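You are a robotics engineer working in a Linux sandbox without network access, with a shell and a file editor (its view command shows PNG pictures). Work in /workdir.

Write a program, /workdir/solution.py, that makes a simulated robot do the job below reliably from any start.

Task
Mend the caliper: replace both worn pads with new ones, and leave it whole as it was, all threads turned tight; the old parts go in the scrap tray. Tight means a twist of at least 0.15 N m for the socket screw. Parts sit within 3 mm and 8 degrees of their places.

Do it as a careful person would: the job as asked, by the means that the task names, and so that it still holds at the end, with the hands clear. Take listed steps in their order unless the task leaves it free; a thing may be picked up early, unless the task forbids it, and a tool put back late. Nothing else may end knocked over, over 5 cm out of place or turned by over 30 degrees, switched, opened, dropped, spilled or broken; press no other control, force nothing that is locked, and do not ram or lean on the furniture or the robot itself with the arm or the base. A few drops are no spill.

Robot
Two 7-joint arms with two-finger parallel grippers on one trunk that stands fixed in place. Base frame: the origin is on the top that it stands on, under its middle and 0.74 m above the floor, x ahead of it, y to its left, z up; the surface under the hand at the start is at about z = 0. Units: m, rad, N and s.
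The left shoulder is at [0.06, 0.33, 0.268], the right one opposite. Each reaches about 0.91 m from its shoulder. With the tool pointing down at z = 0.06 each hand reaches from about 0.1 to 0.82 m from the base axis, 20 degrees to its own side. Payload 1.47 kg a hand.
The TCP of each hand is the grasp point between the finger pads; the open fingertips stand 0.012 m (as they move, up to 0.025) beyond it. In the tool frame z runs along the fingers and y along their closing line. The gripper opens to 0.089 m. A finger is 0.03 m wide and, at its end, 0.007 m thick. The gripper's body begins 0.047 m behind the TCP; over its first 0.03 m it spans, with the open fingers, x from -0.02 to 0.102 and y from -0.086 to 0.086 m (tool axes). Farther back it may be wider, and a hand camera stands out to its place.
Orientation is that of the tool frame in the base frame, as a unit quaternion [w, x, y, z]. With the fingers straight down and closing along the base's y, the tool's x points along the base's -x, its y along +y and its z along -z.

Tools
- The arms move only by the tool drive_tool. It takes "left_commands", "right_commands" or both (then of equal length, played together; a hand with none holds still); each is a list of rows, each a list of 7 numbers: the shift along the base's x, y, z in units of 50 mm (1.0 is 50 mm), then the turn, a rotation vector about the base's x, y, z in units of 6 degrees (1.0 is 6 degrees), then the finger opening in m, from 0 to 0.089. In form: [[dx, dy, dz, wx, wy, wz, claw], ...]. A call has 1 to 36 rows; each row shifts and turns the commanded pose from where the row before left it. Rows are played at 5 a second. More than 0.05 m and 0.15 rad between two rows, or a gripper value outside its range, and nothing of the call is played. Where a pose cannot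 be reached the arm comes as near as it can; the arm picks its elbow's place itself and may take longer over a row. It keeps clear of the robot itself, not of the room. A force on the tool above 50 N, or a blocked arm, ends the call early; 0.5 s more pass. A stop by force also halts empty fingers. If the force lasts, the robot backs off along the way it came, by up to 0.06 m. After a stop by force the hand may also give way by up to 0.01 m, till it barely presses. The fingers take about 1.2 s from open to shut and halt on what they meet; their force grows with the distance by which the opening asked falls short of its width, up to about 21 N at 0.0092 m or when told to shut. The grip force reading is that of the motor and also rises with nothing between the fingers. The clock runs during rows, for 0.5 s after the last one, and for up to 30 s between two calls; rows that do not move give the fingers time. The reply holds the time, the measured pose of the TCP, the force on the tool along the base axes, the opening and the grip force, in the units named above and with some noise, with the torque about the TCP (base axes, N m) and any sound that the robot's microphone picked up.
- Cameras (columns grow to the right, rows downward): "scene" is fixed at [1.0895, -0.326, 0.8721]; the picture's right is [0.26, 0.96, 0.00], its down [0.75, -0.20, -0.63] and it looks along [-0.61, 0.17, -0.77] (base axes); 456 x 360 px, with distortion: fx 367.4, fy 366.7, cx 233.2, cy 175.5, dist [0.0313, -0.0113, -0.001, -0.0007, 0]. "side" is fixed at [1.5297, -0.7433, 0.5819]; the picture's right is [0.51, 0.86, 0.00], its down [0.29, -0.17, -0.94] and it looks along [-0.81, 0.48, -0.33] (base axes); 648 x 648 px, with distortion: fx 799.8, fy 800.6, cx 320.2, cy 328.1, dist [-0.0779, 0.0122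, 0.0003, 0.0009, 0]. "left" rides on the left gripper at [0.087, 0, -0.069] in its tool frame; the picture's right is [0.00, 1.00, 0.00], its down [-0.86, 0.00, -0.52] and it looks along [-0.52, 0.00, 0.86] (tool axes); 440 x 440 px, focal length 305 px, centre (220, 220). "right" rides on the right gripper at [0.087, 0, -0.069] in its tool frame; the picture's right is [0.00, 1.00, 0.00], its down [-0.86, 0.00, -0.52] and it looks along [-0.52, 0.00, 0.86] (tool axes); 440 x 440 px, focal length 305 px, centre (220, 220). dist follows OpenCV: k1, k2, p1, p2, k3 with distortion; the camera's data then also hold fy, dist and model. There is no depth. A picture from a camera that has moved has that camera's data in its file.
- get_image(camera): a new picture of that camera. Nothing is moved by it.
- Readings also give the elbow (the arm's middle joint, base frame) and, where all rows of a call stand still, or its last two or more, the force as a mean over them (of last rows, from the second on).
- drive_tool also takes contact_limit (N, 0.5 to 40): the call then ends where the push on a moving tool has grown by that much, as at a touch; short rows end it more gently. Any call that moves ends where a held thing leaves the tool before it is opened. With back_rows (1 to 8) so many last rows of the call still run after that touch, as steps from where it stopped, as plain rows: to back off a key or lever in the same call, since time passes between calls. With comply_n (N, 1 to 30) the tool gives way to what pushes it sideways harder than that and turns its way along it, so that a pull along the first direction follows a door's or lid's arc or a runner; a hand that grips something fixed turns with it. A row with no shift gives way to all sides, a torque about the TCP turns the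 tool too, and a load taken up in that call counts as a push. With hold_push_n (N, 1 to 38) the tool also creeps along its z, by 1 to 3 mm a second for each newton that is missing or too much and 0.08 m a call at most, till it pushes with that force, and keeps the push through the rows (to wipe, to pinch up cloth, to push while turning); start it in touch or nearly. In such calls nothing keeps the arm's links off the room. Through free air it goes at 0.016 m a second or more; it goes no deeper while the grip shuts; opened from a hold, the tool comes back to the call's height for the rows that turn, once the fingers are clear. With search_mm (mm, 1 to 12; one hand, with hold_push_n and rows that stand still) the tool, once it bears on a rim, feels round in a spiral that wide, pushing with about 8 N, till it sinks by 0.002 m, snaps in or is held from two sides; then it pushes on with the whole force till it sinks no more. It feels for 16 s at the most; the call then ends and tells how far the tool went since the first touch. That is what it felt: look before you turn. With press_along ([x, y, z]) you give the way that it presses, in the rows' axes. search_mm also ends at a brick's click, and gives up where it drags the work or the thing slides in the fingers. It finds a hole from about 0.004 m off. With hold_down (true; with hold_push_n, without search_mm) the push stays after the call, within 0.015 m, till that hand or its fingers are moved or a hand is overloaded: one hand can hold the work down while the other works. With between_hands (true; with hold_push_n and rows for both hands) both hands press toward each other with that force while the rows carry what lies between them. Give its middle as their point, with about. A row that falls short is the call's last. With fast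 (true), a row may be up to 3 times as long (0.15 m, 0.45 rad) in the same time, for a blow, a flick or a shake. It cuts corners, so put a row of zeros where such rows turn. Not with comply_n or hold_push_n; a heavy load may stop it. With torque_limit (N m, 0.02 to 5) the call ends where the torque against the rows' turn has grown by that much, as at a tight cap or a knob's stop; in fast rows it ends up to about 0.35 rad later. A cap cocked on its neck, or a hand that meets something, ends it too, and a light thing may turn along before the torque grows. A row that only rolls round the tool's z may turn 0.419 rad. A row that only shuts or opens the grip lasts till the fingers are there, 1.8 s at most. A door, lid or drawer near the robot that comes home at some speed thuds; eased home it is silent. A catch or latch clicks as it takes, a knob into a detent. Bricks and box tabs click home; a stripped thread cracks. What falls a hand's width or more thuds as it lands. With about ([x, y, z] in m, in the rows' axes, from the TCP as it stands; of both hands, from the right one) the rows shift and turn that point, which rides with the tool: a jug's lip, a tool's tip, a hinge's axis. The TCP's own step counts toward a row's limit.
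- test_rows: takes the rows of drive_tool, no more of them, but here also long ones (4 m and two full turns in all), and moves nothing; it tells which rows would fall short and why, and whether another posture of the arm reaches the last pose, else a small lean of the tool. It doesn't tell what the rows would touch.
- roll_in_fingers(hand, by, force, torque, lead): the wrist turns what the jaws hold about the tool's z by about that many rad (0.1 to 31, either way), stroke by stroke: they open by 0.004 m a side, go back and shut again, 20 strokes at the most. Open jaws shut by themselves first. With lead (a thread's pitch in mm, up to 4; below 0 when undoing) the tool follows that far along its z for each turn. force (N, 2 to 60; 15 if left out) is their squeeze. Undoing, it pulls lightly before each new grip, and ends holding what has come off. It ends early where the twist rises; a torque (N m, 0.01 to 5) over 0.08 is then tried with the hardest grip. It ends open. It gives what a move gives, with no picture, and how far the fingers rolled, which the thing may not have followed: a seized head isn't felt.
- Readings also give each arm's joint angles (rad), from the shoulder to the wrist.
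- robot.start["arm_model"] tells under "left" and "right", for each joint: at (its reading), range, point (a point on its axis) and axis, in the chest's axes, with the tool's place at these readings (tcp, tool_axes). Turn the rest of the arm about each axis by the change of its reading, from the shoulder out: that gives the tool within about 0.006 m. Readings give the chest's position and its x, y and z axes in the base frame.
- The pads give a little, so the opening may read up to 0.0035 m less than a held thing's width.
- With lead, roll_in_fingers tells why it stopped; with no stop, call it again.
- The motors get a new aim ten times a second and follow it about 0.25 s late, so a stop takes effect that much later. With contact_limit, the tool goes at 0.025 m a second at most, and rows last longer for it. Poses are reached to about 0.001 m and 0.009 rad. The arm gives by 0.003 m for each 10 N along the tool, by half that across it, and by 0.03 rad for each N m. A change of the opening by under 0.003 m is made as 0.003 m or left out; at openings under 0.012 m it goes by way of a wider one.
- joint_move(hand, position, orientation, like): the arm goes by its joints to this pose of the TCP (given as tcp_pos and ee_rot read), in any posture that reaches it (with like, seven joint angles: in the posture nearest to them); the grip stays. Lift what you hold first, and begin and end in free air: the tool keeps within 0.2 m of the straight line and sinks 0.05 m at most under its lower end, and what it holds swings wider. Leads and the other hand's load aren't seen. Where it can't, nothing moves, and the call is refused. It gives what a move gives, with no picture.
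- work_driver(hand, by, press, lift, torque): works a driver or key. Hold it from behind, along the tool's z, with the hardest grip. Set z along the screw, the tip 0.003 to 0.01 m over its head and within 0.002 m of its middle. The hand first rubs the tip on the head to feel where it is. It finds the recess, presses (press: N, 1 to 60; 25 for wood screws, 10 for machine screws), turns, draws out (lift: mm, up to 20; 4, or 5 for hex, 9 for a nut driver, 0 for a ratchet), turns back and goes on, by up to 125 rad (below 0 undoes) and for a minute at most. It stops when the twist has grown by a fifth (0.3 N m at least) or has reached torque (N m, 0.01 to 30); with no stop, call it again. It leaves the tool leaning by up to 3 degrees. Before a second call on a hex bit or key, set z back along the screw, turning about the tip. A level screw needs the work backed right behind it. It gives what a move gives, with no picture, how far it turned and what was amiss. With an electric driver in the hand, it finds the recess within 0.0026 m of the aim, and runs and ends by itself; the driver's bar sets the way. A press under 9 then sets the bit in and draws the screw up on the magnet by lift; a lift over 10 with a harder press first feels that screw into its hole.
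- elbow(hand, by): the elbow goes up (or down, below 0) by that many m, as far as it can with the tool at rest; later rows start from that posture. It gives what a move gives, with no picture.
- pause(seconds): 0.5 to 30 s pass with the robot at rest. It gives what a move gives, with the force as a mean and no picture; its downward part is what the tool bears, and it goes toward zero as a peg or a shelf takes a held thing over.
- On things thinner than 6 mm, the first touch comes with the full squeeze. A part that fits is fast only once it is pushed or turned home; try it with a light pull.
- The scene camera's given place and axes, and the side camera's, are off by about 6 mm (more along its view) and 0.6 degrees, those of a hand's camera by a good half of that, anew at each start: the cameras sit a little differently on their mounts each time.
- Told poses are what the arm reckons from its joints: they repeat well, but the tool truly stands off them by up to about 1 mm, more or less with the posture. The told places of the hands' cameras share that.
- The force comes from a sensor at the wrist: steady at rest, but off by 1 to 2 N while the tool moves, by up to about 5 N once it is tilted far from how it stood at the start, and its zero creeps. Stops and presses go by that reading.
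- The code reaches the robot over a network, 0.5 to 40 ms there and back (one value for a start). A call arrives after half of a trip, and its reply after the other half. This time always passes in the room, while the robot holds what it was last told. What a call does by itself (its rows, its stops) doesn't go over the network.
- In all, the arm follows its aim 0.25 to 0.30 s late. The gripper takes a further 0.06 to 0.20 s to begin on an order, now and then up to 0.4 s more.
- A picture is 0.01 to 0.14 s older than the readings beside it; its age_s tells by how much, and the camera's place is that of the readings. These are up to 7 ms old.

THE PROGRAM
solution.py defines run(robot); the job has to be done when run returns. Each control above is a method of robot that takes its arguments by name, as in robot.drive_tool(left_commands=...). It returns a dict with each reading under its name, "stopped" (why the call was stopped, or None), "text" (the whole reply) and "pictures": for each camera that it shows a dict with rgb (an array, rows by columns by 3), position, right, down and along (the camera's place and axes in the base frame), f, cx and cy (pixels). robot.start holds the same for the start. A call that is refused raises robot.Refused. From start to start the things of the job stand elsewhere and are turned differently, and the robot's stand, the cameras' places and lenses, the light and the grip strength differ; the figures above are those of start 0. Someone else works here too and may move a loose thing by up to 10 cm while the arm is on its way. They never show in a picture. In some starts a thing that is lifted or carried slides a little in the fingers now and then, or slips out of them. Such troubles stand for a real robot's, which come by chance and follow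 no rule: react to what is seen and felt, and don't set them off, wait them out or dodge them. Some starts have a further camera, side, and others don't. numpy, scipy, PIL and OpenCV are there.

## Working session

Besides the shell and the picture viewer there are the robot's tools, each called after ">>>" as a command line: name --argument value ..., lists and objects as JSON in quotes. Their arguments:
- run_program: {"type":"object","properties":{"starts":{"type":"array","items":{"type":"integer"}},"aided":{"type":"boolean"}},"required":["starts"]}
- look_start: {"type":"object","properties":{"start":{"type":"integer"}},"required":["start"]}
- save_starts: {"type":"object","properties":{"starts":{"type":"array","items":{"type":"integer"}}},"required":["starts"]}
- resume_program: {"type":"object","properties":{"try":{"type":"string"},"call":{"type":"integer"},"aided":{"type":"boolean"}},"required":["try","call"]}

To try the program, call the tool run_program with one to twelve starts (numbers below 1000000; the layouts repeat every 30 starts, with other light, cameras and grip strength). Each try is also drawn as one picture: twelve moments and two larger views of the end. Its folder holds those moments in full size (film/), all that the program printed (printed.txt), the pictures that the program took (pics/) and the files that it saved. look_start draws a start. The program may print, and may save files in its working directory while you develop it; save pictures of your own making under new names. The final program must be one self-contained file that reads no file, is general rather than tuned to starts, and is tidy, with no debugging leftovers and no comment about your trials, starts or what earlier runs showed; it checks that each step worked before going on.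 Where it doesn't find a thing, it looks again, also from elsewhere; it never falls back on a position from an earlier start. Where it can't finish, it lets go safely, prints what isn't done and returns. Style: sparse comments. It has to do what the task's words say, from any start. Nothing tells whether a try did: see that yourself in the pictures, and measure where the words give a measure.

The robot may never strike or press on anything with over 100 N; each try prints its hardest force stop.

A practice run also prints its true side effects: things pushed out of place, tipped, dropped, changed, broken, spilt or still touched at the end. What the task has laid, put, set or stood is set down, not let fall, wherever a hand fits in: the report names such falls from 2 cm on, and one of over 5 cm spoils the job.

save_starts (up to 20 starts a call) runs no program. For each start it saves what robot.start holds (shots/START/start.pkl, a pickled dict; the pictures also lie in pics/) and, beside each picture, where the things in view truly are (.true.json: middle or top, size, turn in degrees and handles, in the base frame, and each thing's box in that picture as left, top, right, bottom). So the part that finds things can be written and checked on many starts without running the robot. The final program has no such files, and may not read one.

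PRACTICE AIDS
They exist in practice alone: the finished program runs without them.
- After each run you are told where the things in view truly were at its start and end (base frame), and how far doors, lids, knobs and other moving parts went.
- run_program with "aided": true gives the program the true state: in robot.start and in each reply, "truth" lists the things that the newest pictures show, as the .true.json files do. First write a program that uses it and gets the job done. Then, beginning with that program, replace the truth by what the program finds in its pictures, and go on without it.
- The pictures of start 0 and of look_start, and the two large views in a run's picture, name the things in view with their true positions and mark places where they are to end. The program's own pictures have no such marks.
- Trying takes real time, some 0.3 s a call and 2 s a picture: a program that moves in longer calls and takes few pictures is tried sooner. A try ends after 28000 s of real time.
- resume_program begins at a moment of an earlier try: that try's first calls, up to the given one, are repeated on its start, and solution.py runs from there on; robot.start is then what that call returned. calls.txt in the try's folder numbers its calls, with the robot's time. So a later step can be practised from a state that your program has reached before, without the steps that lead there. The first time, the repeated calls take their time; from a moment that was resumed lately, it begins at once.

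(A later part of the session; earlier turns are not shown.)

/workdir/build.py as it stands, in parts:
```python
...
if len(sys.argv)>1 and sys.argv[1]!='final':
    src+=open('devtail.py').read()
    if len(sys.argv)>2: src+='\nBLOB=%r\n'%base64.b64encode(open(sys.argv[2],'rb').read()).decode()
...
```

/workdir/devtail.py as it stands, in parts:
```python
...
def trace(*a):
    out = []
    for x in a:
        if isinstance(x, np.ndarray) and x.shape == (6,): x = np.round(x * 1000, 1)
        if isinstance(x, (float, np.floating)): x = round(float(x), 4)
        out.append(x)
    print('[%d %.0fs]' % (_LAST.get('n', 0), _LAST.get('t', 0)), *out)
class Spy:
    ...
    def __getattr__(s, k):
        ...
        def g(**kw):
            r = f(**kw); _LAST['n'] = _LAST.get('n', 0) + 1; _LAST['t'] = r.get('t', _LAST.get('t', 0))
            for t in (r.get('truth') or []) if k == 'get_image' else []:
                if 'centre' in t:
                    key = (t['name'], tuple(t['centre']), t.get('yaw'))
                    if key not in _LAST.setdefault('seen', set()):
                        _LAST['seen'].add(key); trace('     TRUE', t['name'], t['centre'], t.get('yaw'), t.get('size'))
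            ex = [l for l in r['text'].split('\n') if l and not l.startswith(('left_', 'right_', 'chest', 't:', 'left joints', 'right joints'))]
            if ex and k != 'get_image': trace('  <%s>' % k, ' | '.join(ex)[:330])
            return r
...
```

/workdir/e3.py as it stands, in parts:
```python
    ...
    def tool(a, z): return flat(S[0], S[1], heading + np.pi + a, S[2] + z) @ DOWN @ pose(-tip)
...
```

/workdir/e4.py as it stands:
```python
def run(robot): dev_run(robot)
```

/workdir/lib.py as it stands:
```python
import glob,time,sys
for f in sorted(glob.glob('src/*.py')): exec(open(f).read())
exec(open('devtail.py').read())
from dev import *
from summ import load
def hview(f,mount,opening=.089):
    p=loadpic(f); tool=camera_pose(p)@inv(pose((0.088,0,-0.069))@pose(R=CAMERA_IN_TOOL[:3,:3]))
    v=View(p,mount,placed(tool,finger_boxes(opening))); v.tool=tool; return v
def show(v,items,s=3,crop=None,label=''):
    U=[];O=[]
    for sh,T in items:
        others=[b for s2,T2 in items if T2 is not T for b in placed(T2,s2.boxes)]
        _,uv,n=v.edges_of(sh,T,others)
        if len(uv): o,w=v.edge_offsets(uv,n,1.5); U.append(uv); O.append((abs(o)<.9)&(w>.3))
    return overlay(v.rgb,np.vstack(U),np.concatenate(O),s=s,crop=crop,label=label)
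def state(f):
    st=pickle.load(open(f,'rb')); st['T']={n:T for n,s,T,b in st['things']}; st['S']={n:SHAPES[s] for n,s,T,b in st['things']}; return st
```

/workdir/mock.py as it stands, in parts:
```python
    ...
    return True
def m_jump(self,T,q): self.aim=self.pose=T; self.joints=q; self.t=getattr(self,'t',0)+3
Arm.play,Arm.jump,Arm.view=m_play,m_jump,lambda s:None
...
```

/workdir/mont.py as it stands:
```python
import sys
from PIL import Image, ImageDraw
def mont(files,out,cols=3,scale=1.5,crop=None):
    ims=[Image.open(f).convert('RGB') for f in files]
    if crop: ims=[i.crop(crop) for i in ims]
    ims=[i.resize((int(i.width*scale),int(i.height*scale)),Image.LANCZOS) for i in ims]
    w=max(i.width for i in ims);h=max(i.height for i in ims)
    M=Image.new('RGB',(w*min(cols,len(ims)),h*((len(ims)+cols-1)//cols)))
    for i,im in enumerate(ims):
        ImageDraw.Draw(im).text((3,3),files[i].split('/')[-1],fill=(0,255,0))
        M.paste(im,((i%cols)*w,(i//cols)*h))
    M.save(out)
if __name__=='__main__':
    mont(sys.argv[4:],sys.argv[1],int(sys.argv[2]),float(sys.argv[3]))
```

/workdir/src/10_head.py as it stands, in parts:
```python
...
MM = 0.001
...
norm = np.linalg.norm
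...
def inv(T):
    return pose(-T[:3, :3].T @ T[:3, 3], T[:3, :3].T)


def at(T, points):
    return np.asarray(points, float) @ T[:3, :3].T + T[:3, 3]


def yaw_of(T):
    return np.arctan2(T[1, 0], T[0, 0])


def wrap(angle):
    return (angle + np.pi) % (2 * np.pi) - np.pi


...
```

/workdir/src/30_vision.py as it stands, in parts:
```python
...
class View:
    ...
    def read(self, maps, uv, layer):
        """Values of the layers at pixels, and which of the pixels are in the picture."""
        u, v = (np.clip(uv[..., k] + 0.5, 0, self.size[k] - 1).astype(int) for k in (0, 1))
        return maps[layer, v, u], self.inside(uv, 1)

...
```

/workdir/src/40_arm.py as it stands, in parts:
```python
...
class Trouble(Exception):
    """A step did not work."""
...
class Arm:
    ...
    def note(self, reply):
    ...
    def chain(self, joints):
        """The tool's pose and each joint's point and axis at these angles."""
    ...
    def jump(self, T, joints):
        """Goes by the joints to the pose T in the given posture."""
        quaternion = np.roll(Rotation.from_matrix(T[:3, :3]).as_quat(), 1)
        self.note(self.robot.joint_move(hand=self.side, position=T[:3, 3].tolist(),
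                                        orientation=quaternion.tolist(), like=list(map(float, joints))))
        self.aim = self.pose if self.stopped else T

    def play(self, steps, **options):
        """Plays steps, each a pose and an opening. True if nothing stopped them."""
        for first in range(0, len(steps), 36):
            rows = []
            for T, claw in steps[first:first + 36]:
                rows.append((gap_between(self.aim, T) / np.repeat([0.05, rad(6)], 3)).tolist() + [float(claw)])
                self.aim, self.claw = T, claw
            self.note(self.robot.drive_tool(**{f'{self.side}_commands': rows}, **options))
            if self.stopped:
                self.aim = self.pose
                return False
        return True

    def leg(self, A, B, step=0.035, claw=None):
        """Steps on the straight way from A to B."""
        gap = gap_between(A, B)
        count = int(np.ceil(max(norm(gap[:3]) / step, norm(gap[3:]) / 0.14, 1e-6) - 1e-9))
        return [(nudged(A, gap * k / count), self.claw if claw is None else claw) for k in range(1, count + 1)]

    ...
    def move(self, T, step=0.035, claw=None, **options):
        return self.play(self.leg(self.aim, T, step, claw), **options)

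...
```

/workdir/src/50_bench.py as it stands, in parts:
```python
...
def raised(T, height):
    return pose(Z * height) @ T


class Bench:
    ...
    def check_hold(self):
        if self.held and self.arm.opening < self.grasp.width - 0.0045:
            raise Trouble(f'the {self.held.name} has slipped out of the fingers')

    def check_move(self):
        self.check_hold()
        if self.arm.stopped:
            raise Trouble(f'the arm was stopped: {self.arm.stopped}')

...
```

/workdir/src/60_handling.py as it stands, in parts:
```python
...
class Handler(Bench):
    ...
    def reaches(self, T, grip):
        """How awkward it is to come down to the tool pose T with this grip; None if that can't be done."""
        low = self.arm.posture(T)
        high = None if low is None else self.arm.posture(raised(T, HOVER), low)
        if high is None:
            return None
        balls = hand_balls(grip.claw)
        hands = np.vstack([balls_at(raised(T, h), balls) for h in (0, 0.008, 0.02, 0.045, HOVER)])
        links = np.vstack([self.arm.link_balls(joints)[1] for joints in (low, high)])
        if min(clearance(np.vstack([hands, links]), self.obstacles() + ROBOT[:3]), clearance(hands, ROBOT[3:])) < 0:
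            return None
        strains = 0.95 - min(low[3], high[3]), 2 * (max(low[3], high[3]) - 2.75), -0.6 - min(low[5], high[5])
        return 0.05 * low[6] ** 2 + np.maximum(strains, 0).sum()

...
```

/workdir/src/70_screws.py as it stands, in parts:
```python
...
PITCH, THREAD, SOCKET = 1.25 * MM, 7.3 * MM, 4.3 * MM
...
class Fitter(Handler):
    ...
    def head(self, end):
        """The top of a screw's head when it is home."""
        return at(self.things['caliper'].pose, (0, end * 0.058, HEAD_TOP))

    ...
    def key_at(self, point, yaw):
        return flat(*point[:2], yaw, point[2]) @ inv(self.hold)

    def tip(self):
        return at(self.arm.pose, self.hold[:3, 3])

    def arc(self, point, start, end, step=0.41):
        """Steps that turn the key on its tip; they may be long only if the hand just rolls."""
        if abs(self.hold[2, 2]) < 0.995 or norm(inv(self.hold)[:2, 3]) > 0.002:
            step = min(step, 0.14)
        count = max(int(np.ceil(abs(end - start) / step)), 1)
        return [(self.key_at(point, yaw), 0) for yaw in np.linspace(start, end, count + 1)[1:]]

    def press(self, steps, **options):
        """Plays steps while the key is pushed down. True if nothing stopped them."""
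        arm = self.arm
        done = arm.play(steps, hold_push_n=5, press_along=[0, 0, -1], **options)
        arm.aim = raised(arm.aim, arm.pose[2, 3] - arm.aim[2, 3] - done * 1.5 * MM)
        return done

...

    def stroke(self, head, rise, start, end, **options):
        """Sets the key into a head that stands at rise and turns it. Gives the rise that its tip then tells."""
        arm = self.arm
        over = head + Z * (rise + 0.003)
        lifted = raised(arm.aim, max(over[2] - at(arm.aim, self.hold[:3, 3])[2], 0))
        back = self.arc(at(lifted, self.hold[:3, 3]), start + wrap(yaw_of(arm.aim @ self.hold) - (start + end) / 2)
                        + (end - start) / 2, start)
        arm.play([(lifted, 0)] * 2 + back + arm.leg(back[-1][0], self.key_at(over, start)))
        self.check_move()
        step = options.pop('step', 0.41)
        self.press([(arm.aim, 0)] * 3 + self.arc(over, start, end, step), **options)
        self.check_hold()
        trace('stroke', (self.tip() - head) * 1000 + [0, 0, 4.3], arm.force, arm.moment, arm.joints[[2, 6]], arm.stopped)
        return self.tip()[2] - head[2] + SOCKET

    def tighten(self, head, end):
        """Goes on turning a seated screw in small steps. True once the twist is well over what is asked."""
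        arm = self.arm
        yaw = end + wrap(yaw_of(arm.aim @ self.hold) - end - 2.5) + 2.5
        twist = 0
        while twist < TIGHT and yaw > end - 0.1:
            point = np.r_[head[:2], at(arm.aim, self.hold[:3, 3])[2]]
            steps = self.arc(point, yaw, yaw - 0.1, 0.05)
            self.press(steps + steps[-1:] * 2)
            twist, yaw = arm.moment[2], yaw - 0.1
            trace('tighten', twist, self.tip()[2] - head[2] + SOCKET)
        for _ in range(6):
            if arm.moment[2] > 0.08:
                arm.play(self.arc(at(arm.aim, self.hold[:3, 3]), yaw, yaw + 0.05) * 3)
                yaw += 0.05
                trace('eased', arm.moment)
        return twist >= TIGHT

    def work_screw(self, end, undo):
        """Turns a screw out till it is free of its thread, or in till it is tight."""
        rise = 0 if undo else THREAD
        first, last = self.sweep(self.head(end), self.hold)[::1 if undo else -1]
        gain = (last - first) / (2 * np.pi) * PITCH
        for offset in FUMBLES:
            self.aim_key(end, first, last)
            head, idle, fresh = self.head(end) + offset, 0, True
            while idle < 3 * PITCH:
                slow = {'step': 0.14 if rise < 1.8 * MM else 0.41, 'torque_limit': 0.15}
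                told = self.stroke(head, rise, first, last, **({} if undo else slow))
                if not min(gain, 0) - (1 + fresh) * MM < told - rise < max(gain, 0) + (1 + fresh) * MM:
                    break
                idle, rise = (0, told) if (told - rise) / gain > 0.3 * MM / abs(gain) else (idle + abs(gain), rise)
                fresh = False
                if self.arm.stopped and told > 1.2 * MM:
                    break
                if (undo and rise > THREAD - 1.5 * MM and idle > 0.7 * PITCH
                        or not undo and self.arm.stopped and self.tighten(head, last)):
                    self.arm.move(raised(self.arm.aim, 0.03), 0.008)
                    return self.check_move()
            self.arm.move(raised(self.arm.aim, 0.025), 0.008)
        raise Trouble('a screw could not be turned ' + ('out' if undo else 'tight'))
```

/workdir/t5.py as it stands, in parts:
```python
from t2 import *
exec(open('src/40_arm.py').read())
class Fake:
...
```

View /workdir/runs/015_start0/film.png

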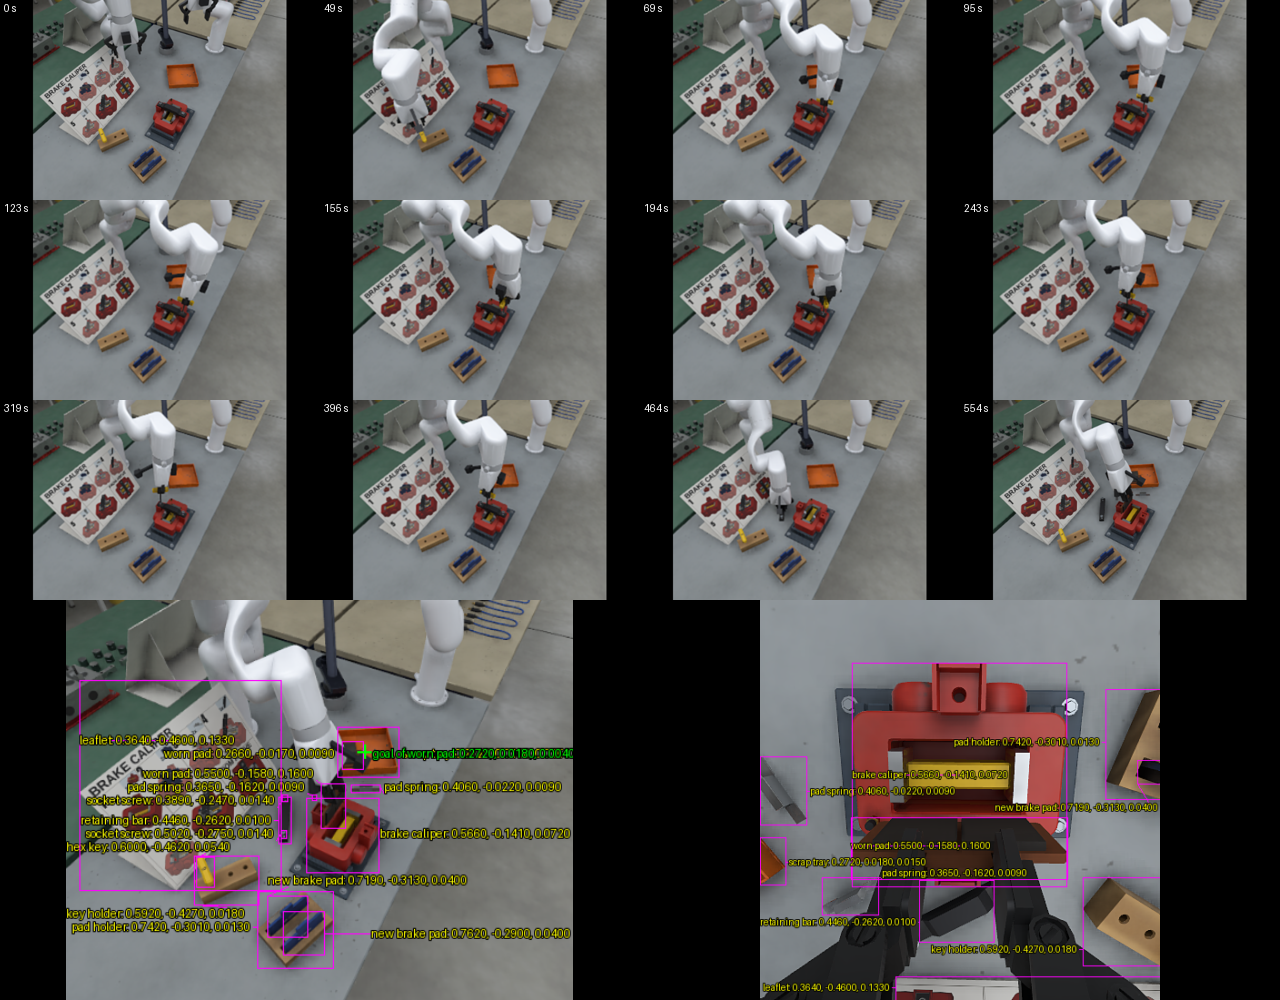

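```bash
cd /workdir; ls runs/015_start0/pics | grep png | tr '\n' ' '; ls runs/015_start0/*.pkl; sed -n '195,215p' runs/015_start0/calls.txt; python3 - <<'E'
import glob
from mont import mont
f=sorted(glob.glob('runs/015_start0/pics/*right.png'))
mont([f[i] for i in (4,6,8,-10,-9,-8,-7,-3,-2)],'v/a.png',3,1.0)
E
cat > t9.py <<'E'
import sys; sys.argv=['x','0']
s=open('mock.py').read().replace("def m_jump(self,T,q):","def m_jump(self,T,q): print(np.round(self.joints,2),'->',np.round(q,2),np.round(T[:3,3],3),np.round(T[:3,2],2));")
exec(s)
E
python3 t9.py
```

```text
019_right.png 023_right.png 033_right.png 037_right.png 049_right.png 054_right.png 065_right.png 069_right.png 079_right.png 083_right.png 113_right.png 118_right.png 159_right.png 164_right.png 176_right.png 185_right.png 194_right.png 203_right.png 211_right.png 221_right.png 229_right.png 238_right.png 247_right.png 257_right.png 264_right.png runs/015_start0/state_024.pkl
runs/015_start0/state_086.pkl
runs/015_start0/state_139.pkl
runs/015_start0/state_146.pkl
runs/015_start0/state_163.pkl
runs/015_start0/state_181.pkl
runs/015_start0/state_196.pkl
runs/015_start0/state_215.pkl
195 512.7 s drive_tool
196 513.8 s drive_tool
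197 518.2 s joint_move
198 519.1 s drive_tool
199 519.1 s get_image
200 520.6 s drive_tool
201 522.1 s drive_tool
202 523.6 s drive_tool
203 525.0 s drive_tool
204 526.3 s drive_tool
205 527.4 s drive_tool
206 529.4 s joint_move
207 530.3 s drive_tool
208 530.3 s get_image
209 531.4 s drive_tool
210 532.3 s drive_tool
211 533.2 s drive_tool
212 538.8 s drive_tool
213 539.9 s drive_tool
214 541.2 s drive_tool
215 542.4 s drive_tool
[ 0.84 -0.26  0.    1.76  0.    1.64 -2.3 ] -> [-1.15 -0.38 -0.    1.77  0.    1.75  0.  ] [0.2  0.64 0.45] [ 0.  0. -1.]
[ 0.16 -0.51 -0.    1.96  0.    1.69 -2.98] -> [ 0.36  0.23  0.    1.72 -0.    1.19  0.36] [ 0.566 -0.141  0.24 ] [ 0.  0. -1.]
[ 0.36  0.23  0.    1.72 -0.    1.19  0.36] -> [-0.24  0.31 -0.    1.75 -0.    1.08 -0.46] [ 0.599 -0.461  0.19 ] [ 0.  0. -1.]
[-0.24  0.31 -0.    1.75 -0.    1.08 -0.46] -> [ 0.37  0.3  -0.    1.61  0.    1.23  2.57] [ 0.582 -0.125  0.245] [ 0.  0. -1.]
[ 0.4   0.41  0.    1.4   0.    1.33 -2.64] -> [ 0.34  0.15 -0.    1.8   0.    1.18  2.64] [ 0.55  -0.157  0.245] [ 0.  0. -1.]
[ 0.31  0.04  0.    1.9   0.    1.2  -2.62] -> [-0.24  0.36  0.    1.81 -0.    0.98 -0.46] [ 0.599 -0.461  0.149] [ 0.  0. -1.]
[-0.24  0.31 -0.    1.75 -0.    1.08 -0.46] -> [ 0.36  0.23 -0.    1.74 -0.    1.16 -0.43] [ 0.566 -0.141  0.229] [ 0.  0. -1.]
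[ 0.36  0.23 -0.    1.74 -0.    1.16 -0.43] -> [ 0.18 -0.14  0.    2.45 -0.    0.82  0.44] [ 0.446 -0.261  0.143] [ 0.  0. -1.]
[ 0.18 -0.09  0.    2.48 -0.    0.75  0.44] -> [ 0.38  0.32 -0.    1.68 -0.    1.14 -0.41] [ 0.583 -0.124  0.209] [ 0.  0. -1.]
[ 0.38  0.32 -0.    1.68 -0.    1.14 -0.41] -> [ 0.48 -0.22  0.    2.54 -0.    0.82 -0.31] [ 0.386 -0.161  0.141] [ 0.  0. -1.]
[ 0.48 -0.17  0.    2.57 -0.    0.74 -0.31] -> [ 0.34  0.18 -0.    1.88 -0.    1.08 -0.45] [ 0.549 -0.158  0.209] [ 0.  0. -1.]
[ 0.34  0.18 -0.    1.88 -0.    1.08 -0.45] -> [-0.03 -0.    0.    2.45 -0.    0.7  -0.81] [ 0.466 -0.341  0.101] [ 0.  0. -1.]
[-0.03 -0.04  0.    2.43 -0.    0.75 -0.81] -> [ 0.33  0.12  0.    2.06  0.25  0.66 -0.62] [ 0.581 -0.126  0.209] [ 0.24  0.24 -0.94]
[ 0.33  0.07 -0.    2.    0.22  0.77 -0.59] -> [ 1.14  0.6  -0.    1.56 -0.18  1.81 -0.2 ] [0.273 0.024 0.137] [-0.14 -0.73 -0.67]
[ 1.14  0.61 -0.    1.56 -0.18  1.79 -0.2 ] -> [ 0.29 -0.02  0.    2.22  0.27  0.64 -0.69] [ 0.546 -0.161  0.209] [ 0.24  0.24 -0.94]
[ 0.29 -0.02 -0.    2.22  0.27  0.64 -0.69] -> [ 1.02 -0.28 -0.    2.76  2.04  0.3   0.84] [0.271 0.012 0.14 ] [ 0.14  0.73 -0.67]
[ 1.01 -0.26 -0.    2.75  2.08  0.31  0.79] -> [ 0.03  0.7   0.    1.26  0.13  0.96 -0.53] [ 0.763 -0.289  0.176] [ 0.22  0.12 -0.97]
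[ 0.03  0.7  -0.    1.26  0.13  0.96 -0.53] -> [ 0.35  0.19 -0.    1.86  0.09  0.93 -0.48] [ 0.582 -0.125  0.224] [ 0.12  0.12 -0.98]
[ 0.35  0.21 -0.    1.89  0.09  0.89 -0.49] -> [ 0.02  0.66 -0.    1.28  0.04  1.14  2.65] [ 0.721 -0.312  0.175] [ 0.07  0.04 -1.  ]
[ 0.02  0.66 -0.    1.28  0.04  1.14  2.65] -> [ 0.34  0.16 -0.    1.85 -0.    1.12 -0.45] [ 0.549 -0.158  0.223] [ 0.  0. -1.]
[ 0.34  0.18 -0.    1.88 -0.    1.08 -0.45] -> [ 0.48 -0.17  0.    2.57 -0.    0.74 -0.31] [ 0.386 -0.161  0.119] [ 0.  0. -1.]
[ 0.48 -0.17  0.    2.57 -0.    0.74 -0.31] -> [ 0.38  0.34 -0.    1.71 -0.    1.1  -0.41] [ 0.583 -0.124  0.193] [ 0.  0. -1.]
[ 0.38  0.32 -0.    1.68 -0.    1.14 -0.41] -> [-0.03 -0.04  0.    2.43 -0.    0.75 -0.81] [ 0.466 -0.341  0.119] [ 0.  0. -1.]
[-0.03 -0.04  0.    2.43 -0.    0.75 -0.81] -> [ 0.34  0.19 -0.    1.91 -0.    1.04 -0.45] [ 0.549 -0.158  0.193] [ 0.  0. -1.]
[ 0.34  0.18 -0.    1.88 -0.    1.08 -0.45] -> [ 0.18 -0.09 -0.    2.48 -0.    0.75  0.44] [ 0.446 -0.261  0.121] [ 0.  0. -1.]
[ 0.18 -0.17  0.    2.43 -0.    0.88  0.44] -> [ 0.36  0.29 -0.    1.85 -0.    1.   -0.43] [ 0.566 -0.141  0.168] [ 0.  0. -1.]
[ 0.36  0.23 -0.    1.74 -0.    1.16 -0.43] -> [-0.24  0.31 -0.    1.75 -0.    1.08 -0.46] [ 0.599 -0.461  0.19 ] [ 0.  0. -1.]
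[-0.24  0.31 -0.    1.75 -0.    1.08 -0.46] -> [ 0.37  0.3   0.    1.61  0.    1.23 -2.66] [ 0.582 -0.125  0.245] [ 0.  0. -1.]
[ 0.4   0.42 -0.    1.4   0.    1.33  2.6 ] -> [ 0.34  0.15  0.    1.8   0.    1.18 -2.59] [ 0.55  -0.157  0.245] [ 0.  0. -1.]
[ 0.31  0.04 -0.    1.9   0.    1.2   2.61] -> [-0.24  0.36  0.    1.81 -0.    0.98 -0.46] [ 0.599 -0.461  0.149] [ 0.  0. -1.]
0 OK 9s cpu jointjump [-0.9  0.2  0.6 -0.1  0.4 -0.  -0.4]|key w18 lean0->0 tilt0|sweep 300|sweep 300|bar w24 lean0->0 tilt0|spring1 w35 lean0->0 tilt0|spring2 w35 lean0->0 tilt0|wornpad1 w30 lean20->48 tilt68|wornpad2 w30 lean20->48 tilt68|newpad1 w30 lean10->10 tilt0|newpad2 w30 lean0->0 tilt0|spring1 w35 lean0->0 tilt0|spring2 w35 lean0->0 tilt0|bar w24 lean0->0 tilt0|key w18 lean0->0 tilt0
```

View /workdir/v/a.png

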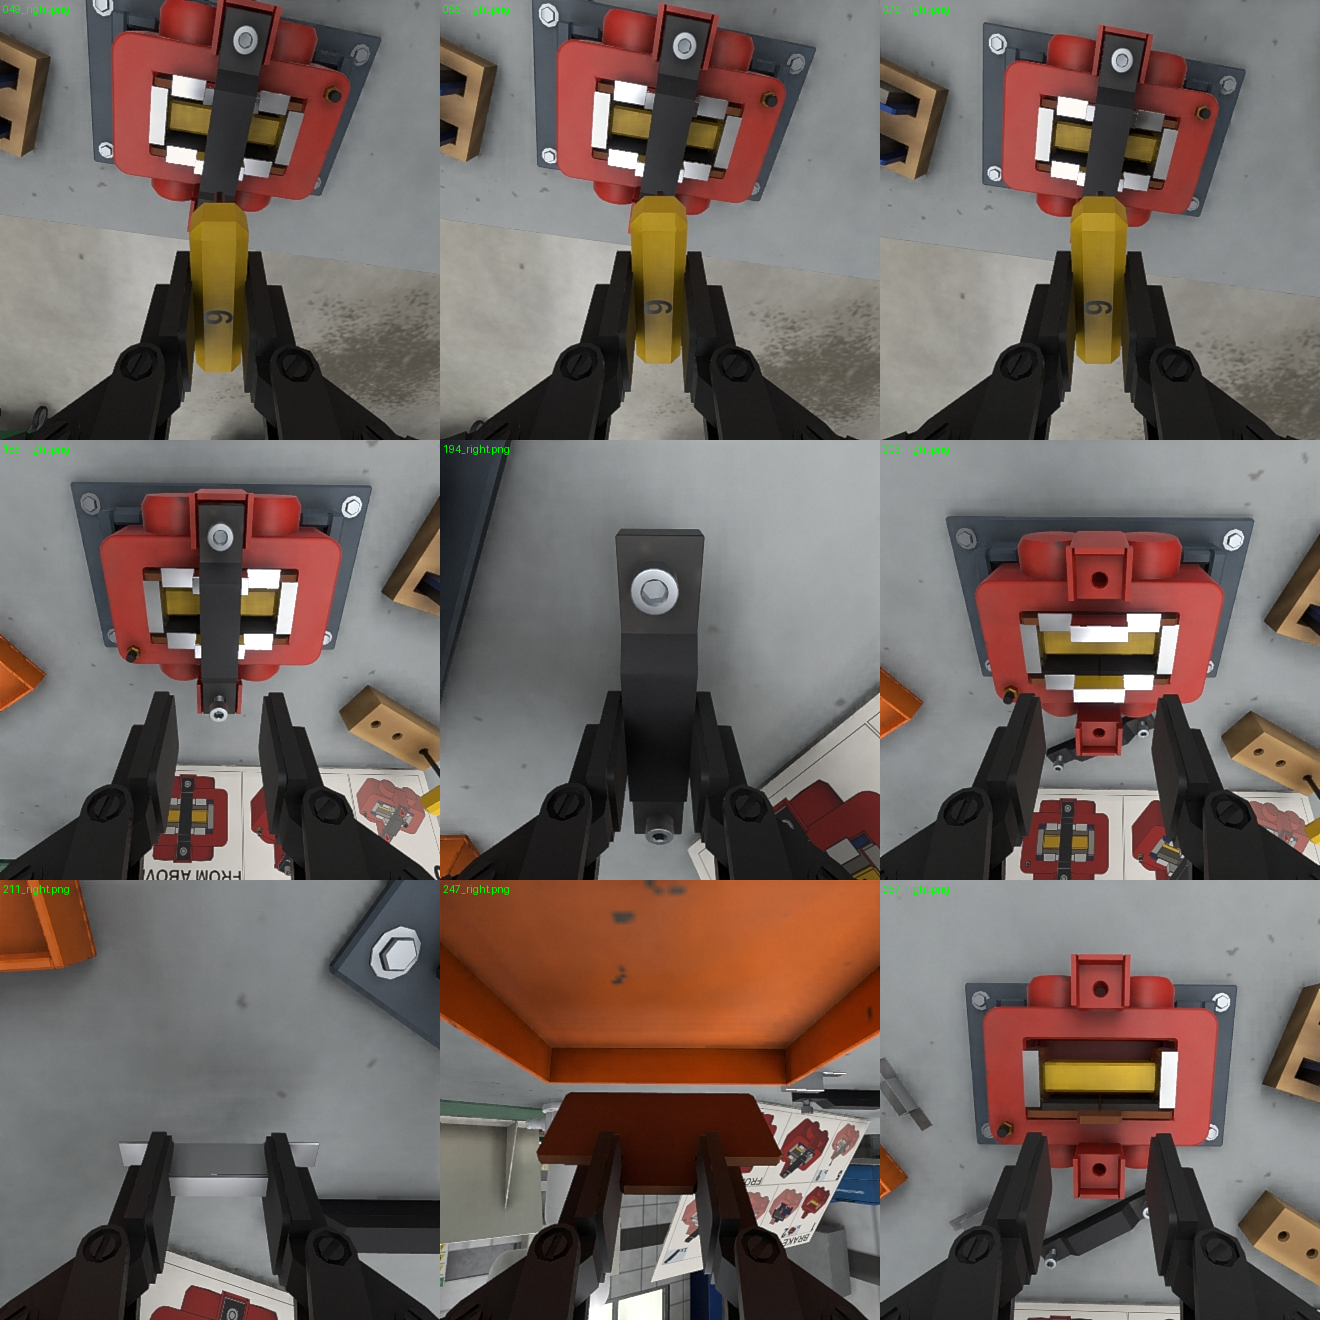

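```bash
cd /workdir; grep -c work_driver runs/*/calls.txt; grep -n -i -A3 'driver\|turned the\|recess' runs/00*/printed.txt runs/01[01]*/printed.txt | cut -c1-420 | head -50
```

```text
runs/003_start0/calls.txt:0
runs/004_start0/calls.txt:0
runs/005_start0/calls.txt:0
runs/006_start0/calls.txt:1
runs/007_start0/calls.txt:0
runs/007_start3/calls.txt:0
runs/008_start0/calls.txt:0
runs/009_start0/calls.txt:0
runs/010_start0/calls.txt:0
runs/011_start0/calls.txt:0
runs/012_start0/calls.txt:0
runs/013_start0/calls.txt:0
runs/014_start0/calls.txt:0
runs/015_start0/calls.txt:0
```

```bash
cd /workdir; cat runs/006_start0/calls.txt | tr '\n' ';'; cut -c1-500 runs/006_start0/printed.txt | head -40; grep -n -B12 -A8 work_driver runs/006_start0/solution.py | tail -40
```

```text
1 3.2 s drive_tool;2 5.5 s drive_tool;3 6.8 s drive_tool;4 8.4 s drive_tool;5 8.4 s get_image;6 9.7 s drive_tool;7 11.1 s drive_tool;8 12.4 s drive_tool;9 12.4 s get_image;10 13.5 s drive_tool;11 14.7 s drive_tool;12 17.2 s drive_tool;13 17.2 s get_image;14 19.1 s drive_tool;15 20.7 s drive_tool;16 20.7 s get_image;17 23.0 s drive_tool;18 23.0 s get_image;19 25.6 s drive_tool;20 26.9 s drive_tool;21 26.9 s get_image;22 86.5 s work_driver;23 86.5 s get_image;t: 8.4 | tcp_pos: [0.6061, -0.1007, 0.1472] | ee_rot: [-0.001, 0.965, 0.261, 0.002] | wrist_force: [-0.2, 2.6, 1.8] | mean force: [0.39, 2.0, 1.89] | moment: [0.0, 0.01, 0.05] | opening: 0.0128 | finger_force: 21.2 |  | right joints allow a turn about the tool's z of: [2.618, -2.967]
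t: 9.7 | tcp_pos: [0.6064, -0.1005, 0.1476] | ee_rot: [-0.002, 0.934, 0.358, 0.002] | wrist_force: [0.7, 3.2, 0.7] | mean force: [0.63, 3.04, 0.55] | moment: [0.0, 0.0, 0.08] | opening: 0.0116 | finger_force: 20.8 |  | right joints allow a turn about the tool's z of: [2.793, -2.793]
t: 11.1 | tcp_pos: [0.6065, -0.1005, 0.148] | ee_rot: [-0.004, 0.892, 0.452, 0.003] | wrist_force: [-1.1, 1.9, 3.0] | mean force: [-1.03, 2.09, 2.73] | moment: [-0.03, 0.07, -0.1] | opening: 0.0116 | finger_force: 20.8 |  | right joints allow a turn about the tool's z of: [3.142, -2.443]
t: 12.4 | tcp_pos: [0.6065, -0.1005, 0.148] | ee_rot: [-0.004, 0.839, 0.544, 0.001] | wrist_force: [-0.6, 1.8, 3.0] | mean force: [-0.56, 1.85, 2.78] | moment: [-0.04, 0.05, -0.01] | opening: 0.0116 | finger_force: 20.8 |  | right joints allow a turn about the tool's z of: [3.316, -2.269]
    T socket screw [0.607, -0.1, 0.115] 153.0 0
    T socket screw [0.525, -0.182, 0.114] 135.0 0
time 33.86082172393799
t: 20.7 | tcp_pos: [0.5987, -0.4608, 0.0999] | ee_rot: [0.0, 0.994, 0.113, 0.001] | wrist_force: [0.0, 0.5, 0.1] | mean force: [-0.01, 0.49, 0.11] | moment: [-0.04, 0.02, 0.01] | opening: 0.018 | finger_force: 20.1 |  | right joints allow a turn about the tool's z of: [4.189, -2.618]
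t: 23.0 | tcp_pos: [0.5985, -0.4608, 0.2503] | ee_rot: [0.0, 0.994, 0.112, 0.001] | wrist_force: [0.1, 0.2, -0.5] | moment: [-0.03, 0.02, 0.0] | opening: 0.018 | finger_force: 20.6 |  | right joints allow a turn about the tool's z of: [4.189, -2.443]
    T hex key [0.599, -0.461, 0.204] -167.0 0
t: 26.9 | tcp_pos: [0.6072, -0.1012, 0.2277] | ee_rot: [-0.001, 0.991, 0.131, -0.002] | wrist_force: [0.1, 0.7, -0.2] | moment: [-0.11, 0.02, 0.01] | opening: 0.018 | finger_force: 20.9 |  | right joints allow a turn about the tool's z of: [3.316, -3.142]
    T socket screw [0.607, -0.1, 0.115] 153.0 0
    T socket screw [0.525, -0.182, 0.114] 135.0 0
    T hex key [0.607, -0.101, 0.181] -165.0 0
time 45.91822028160095
t: 86.5 | tcp_pos: [0.6056, -0.1004, 0.2272] | ee_rot: [-0.003, 0.042, 0.999, -0.003] | wrist_force: [-0.1, 0.2, -0.3] | moment: [-0.04, -0.02, 0.0] | opening: 0.018 | finger_force: 20.6 | joint angles: [0.293, 0.428, 0.134, 1.478, -0.059, 1.246, -2.621] | elbow: [0.22, -0.2741, 0.513] | turned: -9.46 175.8685884475708
{'stopped': None, 't': 86.5, 'turned': -9.46, 'truth': [{'name': 'new brake pad', 'centre': [0.762, -0.29, 0.04], 'size': [0.104, 0.016, 0.068], 'yaw': 118.0, 'tilt': 4, 'foot_top_z': [0.005, 0.074]}, {'name': 'pad spring', 'centre': [0.583, -0.124, 0.099], 'size': [0.08, 0.013, 0.018], 'yaw': 135.0, 'tilt': 1, 'foot_top_z': [0.09, 0.108]}, {'name': 'new brake pad', 'centre': [0.719, -0.313, 0.04], 'size': [0.104, 0.016, 0.068], 'yaw': 118.0, 'tilt': 4, 'foot_top_z': [0.005, 0.074]}, {'name': 'p
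    T socket screw [0.607, -0.1, 0.117] 49.0 0
    T socket screw [0.525, -0.182, 0.114] 135.0 0
    T hex key [0.606, -0.1, 0.179] -5.0 1
70-    a.claw=0.05
71-    K=np.array([0.599,-0.461,0.100])
72-    a.go(K+[0,0,0.1],down_R(D(-167)))
73-    a.pic()
74-    a.go(K,down_R(D(-167)),step=0.02)
75-    print(sh(a.grip(0))); a.pic()
76-    print(sh(a.go(K+[0,0,0.15],step=0.02)))
77-    r=robot.get_image(camera='right'); tr(r,['hex key'])
78-    a.go([S[0],S[1],0.25],down_R(D(-165)))
79-    print(sh(a.go([S[0],S[1],0.128+0.006+0.094],down_R(D(-165)),step=0.01)))
80-    r=robot.get_image(camera='right'); tr(r,['hex key','socket screw'])
81-    print('time',time.time()-t0)
82:    rep=a.upd(robot.work_driver(hand='right',by=-12,press=10,lift=5,torque=3)); print(short(rep),time.time()-t0)
83-    print({k:v for k,v in rep.items() if not k.startswith(('left','right_','text','chest'))})
84-    r=robot.get_image(camera='right'); tr(r,['hex key','socket screw'])
```

```bash
cd /workdir; python3 - <<'E'
s=open('src/40_arm.py').read()
old=s[s.index("        self.note(self.robot.joint_move("):s.index("    def play(")]
new='''        try:
            self.note(self.robot.joint_move(hand=self.side, position=T[:3, 3].tolist(),
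                                            orientation=quaternion.tolist(), like=list(map(float, joints))))
            self.aim = self.pose if self.stopped else T
        except self.robot.Refused:
            way = [self.aim] + [self.chain(between)[0] for between in np.linspace(self.joints, joints, 12)[1:-1]] + [T]
            self.play([step for A, B in zip(way, way[1:]) for step in self.leg(A, B)])

'''
s=s.replace(old,new)
open('src/40_arm.py','w').write(s)
s=open('src/60_handling.py').read()
s=s.replace("        strains = 0.95 - min(low[3], high[3]), 2 * (max(low[3], high[3]) - 2.75), -0.6 - min(low[5], high[5])\n",
"        both = np.array([low, high])\n        strains = [0.95 - both[:, 3].min(), 2 * (both[:, 3].max() - 2.75), np.abs(both[:, 4]).max() - 1,\n                   -0.6 - both[:, 5].min()]\n")
open('src/60_handling.py','w').write(s)
s=open('src/70_screws.py').read()
old=s[s.index("        if abs(self.hold[2, 2]) < 0.995"):s.index("        count = max(int(np.ceil(abs(end")]
new='''        tool = inv(self.hold)
        step = min(step, max(0.14, 1 / max(norm(tool[:2, 3]) / (0.9 * MM), norm(tool[:2, 2]) / 0.08, 1)))
'''
s=s.replace(old,new)
s=s.replace("hold_push_n=5,","hold_push_n=3.5,").replace("done * 1.5 * MM","done * MM")
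old=s[s.index("    def stroke("):s.index("    def tighten(")]
new='''    def key_yaw(self, middle):
        return middle + wrap(yaw_of(self.arm.aim @ self.hold) - middle)

    def draw_key(self, height):
        """Draws the key up till its tip is at height, working it loose if it binds."""
        arm = self.arm
        for wiggle in (0.05, -0.1, 0.1, -0.1, 0):
            if arm.move(raised(arm.aim, max(height - at(arm.aim, self.hold[:3, 3])[2], 0)), 0.004, contact_limit=9):
                return
            trace('BINDS', arm.force, arm.moment, self.tip())
            yaw = self.key_yaw(0)
            arm.play(self.arc(self.tip() - Z * MM, yaw, yaw + wiggle) * 2)
        raise Trouble('the key is stuck in a screw')

    def stroke(self, head, rise, start, end, step=0.41, **options):
        """Sets the key into a head that stands at rise and turns it. Gives the rise that its tip then tells."""
        arm = self.arm
        over = head + Z * (rise + 0.003)
        self.draw_key(over[2])
        trace('  drawn', (self.tip() - head) * 1000, arm.force)
        back = self.arc(at(arm.aim, self.hold[:3, 3]), self.key_yaw((start + end) / 2), start)
        arm.play(back + arm.leg(back[-1][0], self.key_at(over, start)))
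        self.check_move()
        self.press([(arm.aim, 0)] * 3 + self.arc(over, start, end, step), **options)
        self.check_hold()
        trace('stroke', (self.tip() - head) * 1000 + [0, 0, 4.3], arm.force, arm.moment, arm.joints[[2, 6]], arm.stopped)
        return self.tip()[2] - head[2] + SOCKET

'''
s=s.replace(old,new)
s=s.replace("        yaw = end + wrap(yaw_of(arm.aim @ self.hold) - end - 2.5) + 2.5\n        twist = 0\n","        yaw, twist = self.key_yaw(end + 2.5), 0\n")
s=s.replace('''                    self.arm.move(raised(self.arm.aim, 0.03), 0.008)
                    return self.check_move()
            self.arm.move(raised(self.arm.aim, 0.025), 0.008)
''','''                    return self.draw_key(head[2] + 0.025)
            self.draw_key(head[2] + 0.025)
''')
open('src/70_screws.py','w').write(s)
s=open('devtail.py').read()
s=s.replace("trace('  <%s>' % k, ' | '.join(ex)[:330])","trace('  <%s>' % k, ' | '.join(ex)[:330].replace('the force on the tool changed by as much as was asked; the commanded pose now lies on the row\\'s line, as far along as the tool got', 'TOUCH'))")
s=s.replace("        out.append(x)\n","        if isinstance(x, str) and x.startswith('stopped in row'): x = x[:70].replace('the force on the tool changed by as m', 'TOUCH')\n        out.append(x)\n")
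open('devtail.py','w').write(s)
E
python3 mock.py 0 | cut -c1-400; python3 build.py e4.py runs/015_start0/state_024.pkl
```

```text
0 OK 10s cpu jointjump [-0.9  0.2  0.6 -0.1  0.4 -0.  -0.4]|key w18 lean0->0 tilt0|sweep 300|sweep 300|bar w24 lean0->0 tilt0|spring1 w35 lean0->0 tilt0|spring2 w35 lean0->0 tilt0|wornpad1 w30 lean20->48 tilt68|wornpad2 w30 lean30->38 tilt68|newpad1 w30 lean10->10 tilt0|newpad2 w30 lean0->0 tilt0|spring1 w35 lean0->0 tilt0|spring2 w35 lean0->0 tilt0|bar w24 lean0->0 tilt0|key w18 lean0->0 tilt0
1394 lines
```

>>> resume_program --try "015_start0" --call 24 --aided true

```text
start 0: the program ran to its end; ended at 258 s after 113 calls; force stops 0; side effects: cal key is still touched; picture: runs/016_start0/film.png
truly, at the start (base frame, m): new brake pad middle [0.762, -0.29, 0.04], turned 118.0 degrees; pad spring middle [0.583, -0.124, 0.099], turned 135.0 degrees; new brake pad middle [0.719, -0.313, 0.04], turned 118.0 degrees; pad spring middle [0.549, -0.158, 0.099], turned 135.0 degrees; retaining bar middle [0.566, -0.141, 0.119], turned 135.0 degrees; socket screw middle [0.607, -0.1, 0.114], turned 135.0 degrees; socket screw middle [0.525, -0.182, 0.114], turned 135.0 degrees; worn pad middle [0.582, -0.125, 0.072], turned 135.0 degrees; worn pad middle [0.55, -0.157, 0.072], turned -45.0 degrees; scrap tray top [0.272, 0.018, 0.004], turned 169.0 degrees; leaflet middle [0.364, -0.46, 0.133], turned 134.0 degrees; brake caliper middle [0.566, -0.141, 0.072], turned 135.0 degrees; hex key middle [0.599, -0.461, 0.054], turned -167.0 degrees; scrap tray middle [0.272, 0.018, 0.015], turned 169.0 degrees; key holder middle [0.591, -0.427, 0.018], turned 103.0 degrees
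truly, at the end (base frame, m): new brake pad middle [0.762, -0.29, 0.04], turned 118.0 degrees; pad spring middle [0.583, -0.124, 0.099], turned 135.0 degrees; new brake pad middle [0.719, -0.313, 0.04], turned 118.0 degrees; pad spring middle [0.549, -0.158, 0.099], turned 135.0 degrees; retaining bar middle [0.566, -0.141, 0.119], turned 135.0 degrees; socket screw middle [0.607, -0.1, 0.122], turned -64.0 degrees; socket screw middle [0.525, -0.182, 0.114], turned 135.0 degrees; worn pad middle [0.582, -0.125, 0.072], turned 135.0 degrees; worn pad middle [0.55, -0.157, 0.072], turned -45.0 degrees; hex key middle [0.606, -0.098, 0.202], turned -6.0 degrees; brake caliper middle [0.566, -0.141, 0.072], turned 135.0 degrees; pad holder middle [0.742, -0.301, 0.013], turned 118.0 degrees; key holder middle [0.591, -0.427, 0.018], turned 103.0 degrees; scrap tray middle [0.272, 0.018, 0.015], turned 169.0 degrees
 0.3  -0.4 ]
[91 179s] stroke [-0.2165  1.4116  6.7102] [-0.6  2.4  2.9] [ 0.05 -0.03  0.  ] [ 0.796 -2.414] None
[95 188s]      TRUE socket screw [0.607, -0.1, 0.121] -75.0 [0.013, 0.013, 0.028]
[95 188s] gauge key 0.7183 [-0.4 -0.1  0.4 -0.2 -4.8 -0.3] 0.018
[97 191s] felt -0.0003 [-0.22  0.23  1.43]
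[99 192s] gauge key 0.7324 [-0.6 -0.1 -0.1  0.3 -1.   0.3] 0.018
[100 193s]   drawn [-1.1575 -0.6633 21.7931] [ 0.18  0.01 -0.33]
[102 198s] stroke [-0.4424 -0.6699  7.0843] [-1.6 -0.7  1.5] [-0.15  0.17  0.01] [ 0.798 -2.4  ] None
[106 207s]      TRUE socket screw [0.607, -0.1, 0.122] -126.0 [0.013, 0.013, 0.028]
[106 207s]      TRUE hex key [0.582, -0.126, 0.199] 54.0 [0.07, 0.018, 0.095]
[106 207s] gauge key 0.7324 [-0.4 -0.2  0.4  4.  -8.6  2.4] 0.018
[108 210s] felt -0.0008 [-0.1  -0.03  1.37]
[110 212s] gauge key 0.7324 [-0.1 -0.2  0.1  0.5 -2.1 -1.6] 0.018
[111 212s]   drawn [ 1.0141  1.1617 21.9639] [-0.3   0.21 -0.06]
[113 218s] stroke [1.2235 0.4115 6.5655] [ 2.7  1.3 -0.8] [ 0.06 -0.25  0.  ] [ 0.796 -2.417] None
[117 227s]      TRUE socket screw [0.607, -0.1, 0.122] 51.0 [0.013, 0.013, 0.028]
[117 227s] gauge key 0.7606 [ 0.4 -0.5 -0.6  9.6  6.3  2.5] 0.018
[119 230s] felt -0.0002 [-0.61 -0.05  1.43]
[121 231s] gauge key 0.831 [ -0.3   1.    0.  -12.8  -3.4  -3.4] 0.018
[122 232s]   drawn [-1.8966  2.309  22.3858] [-0.06  0.32 -0.4 ]
[124 237s] stroke [-0.4019  0.362   6.9731] [-0.1  1.1  2.4] [0.05 0.06 0.01] [ 0.798 -2.407] None
[128 246s]      TRUE socket screw [0.607, -0.1, 0.122] -6.0 [0.013, 0.013, 0.028]
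[128 246s] gauge key 0.831 [-0.3 -0.1  0.3  0.8 -3.5  0.6] 0.018
[130 249s] felt -0.0008 [-0.61  0.15  1.45]
[132 250s]      TRUE hex key [0.606, -0.101, 0.197] 54.0 [0.07, 0.018, 0.095]
[132 250s] gauge key 0.8904 [ 1.8 -0.  -0.  -0.1 12.  -0.8] 0.018
[133 251s]   drawn [-0.5391 -2.962  21.8189] [-0.36  0.52  0.11]
[135 256s] stroke [-0.0064 -0.5224  6.3101] [ 0.6 -0.7  3.2] [-0.11  0.    0.01] [ 0.801 -2.398] None
Traceback (most recent call last):
  File "solution.py", line 1389, in dev_run
    trace('=====', k, name); step(); job.arm.rest(); save_state(job, k + 1)
                             ~~~~^^
  File "solution.py", line 1225, in work_screw
    raise Trouble('a screw could not be turned ' + ('out' if undo else 'tight'))
<run_path>.Trouble: a screw could not be turned out

[137 258s]      TRUE socket screw [0.607, -0.1, 0.122] -64.0 [0.013, 0.013, 0.028]
[137 258s]      TRUE hex key [0.606, -0.098, 0.202] -6.0 [0.07, 0.018, 0.095]
```

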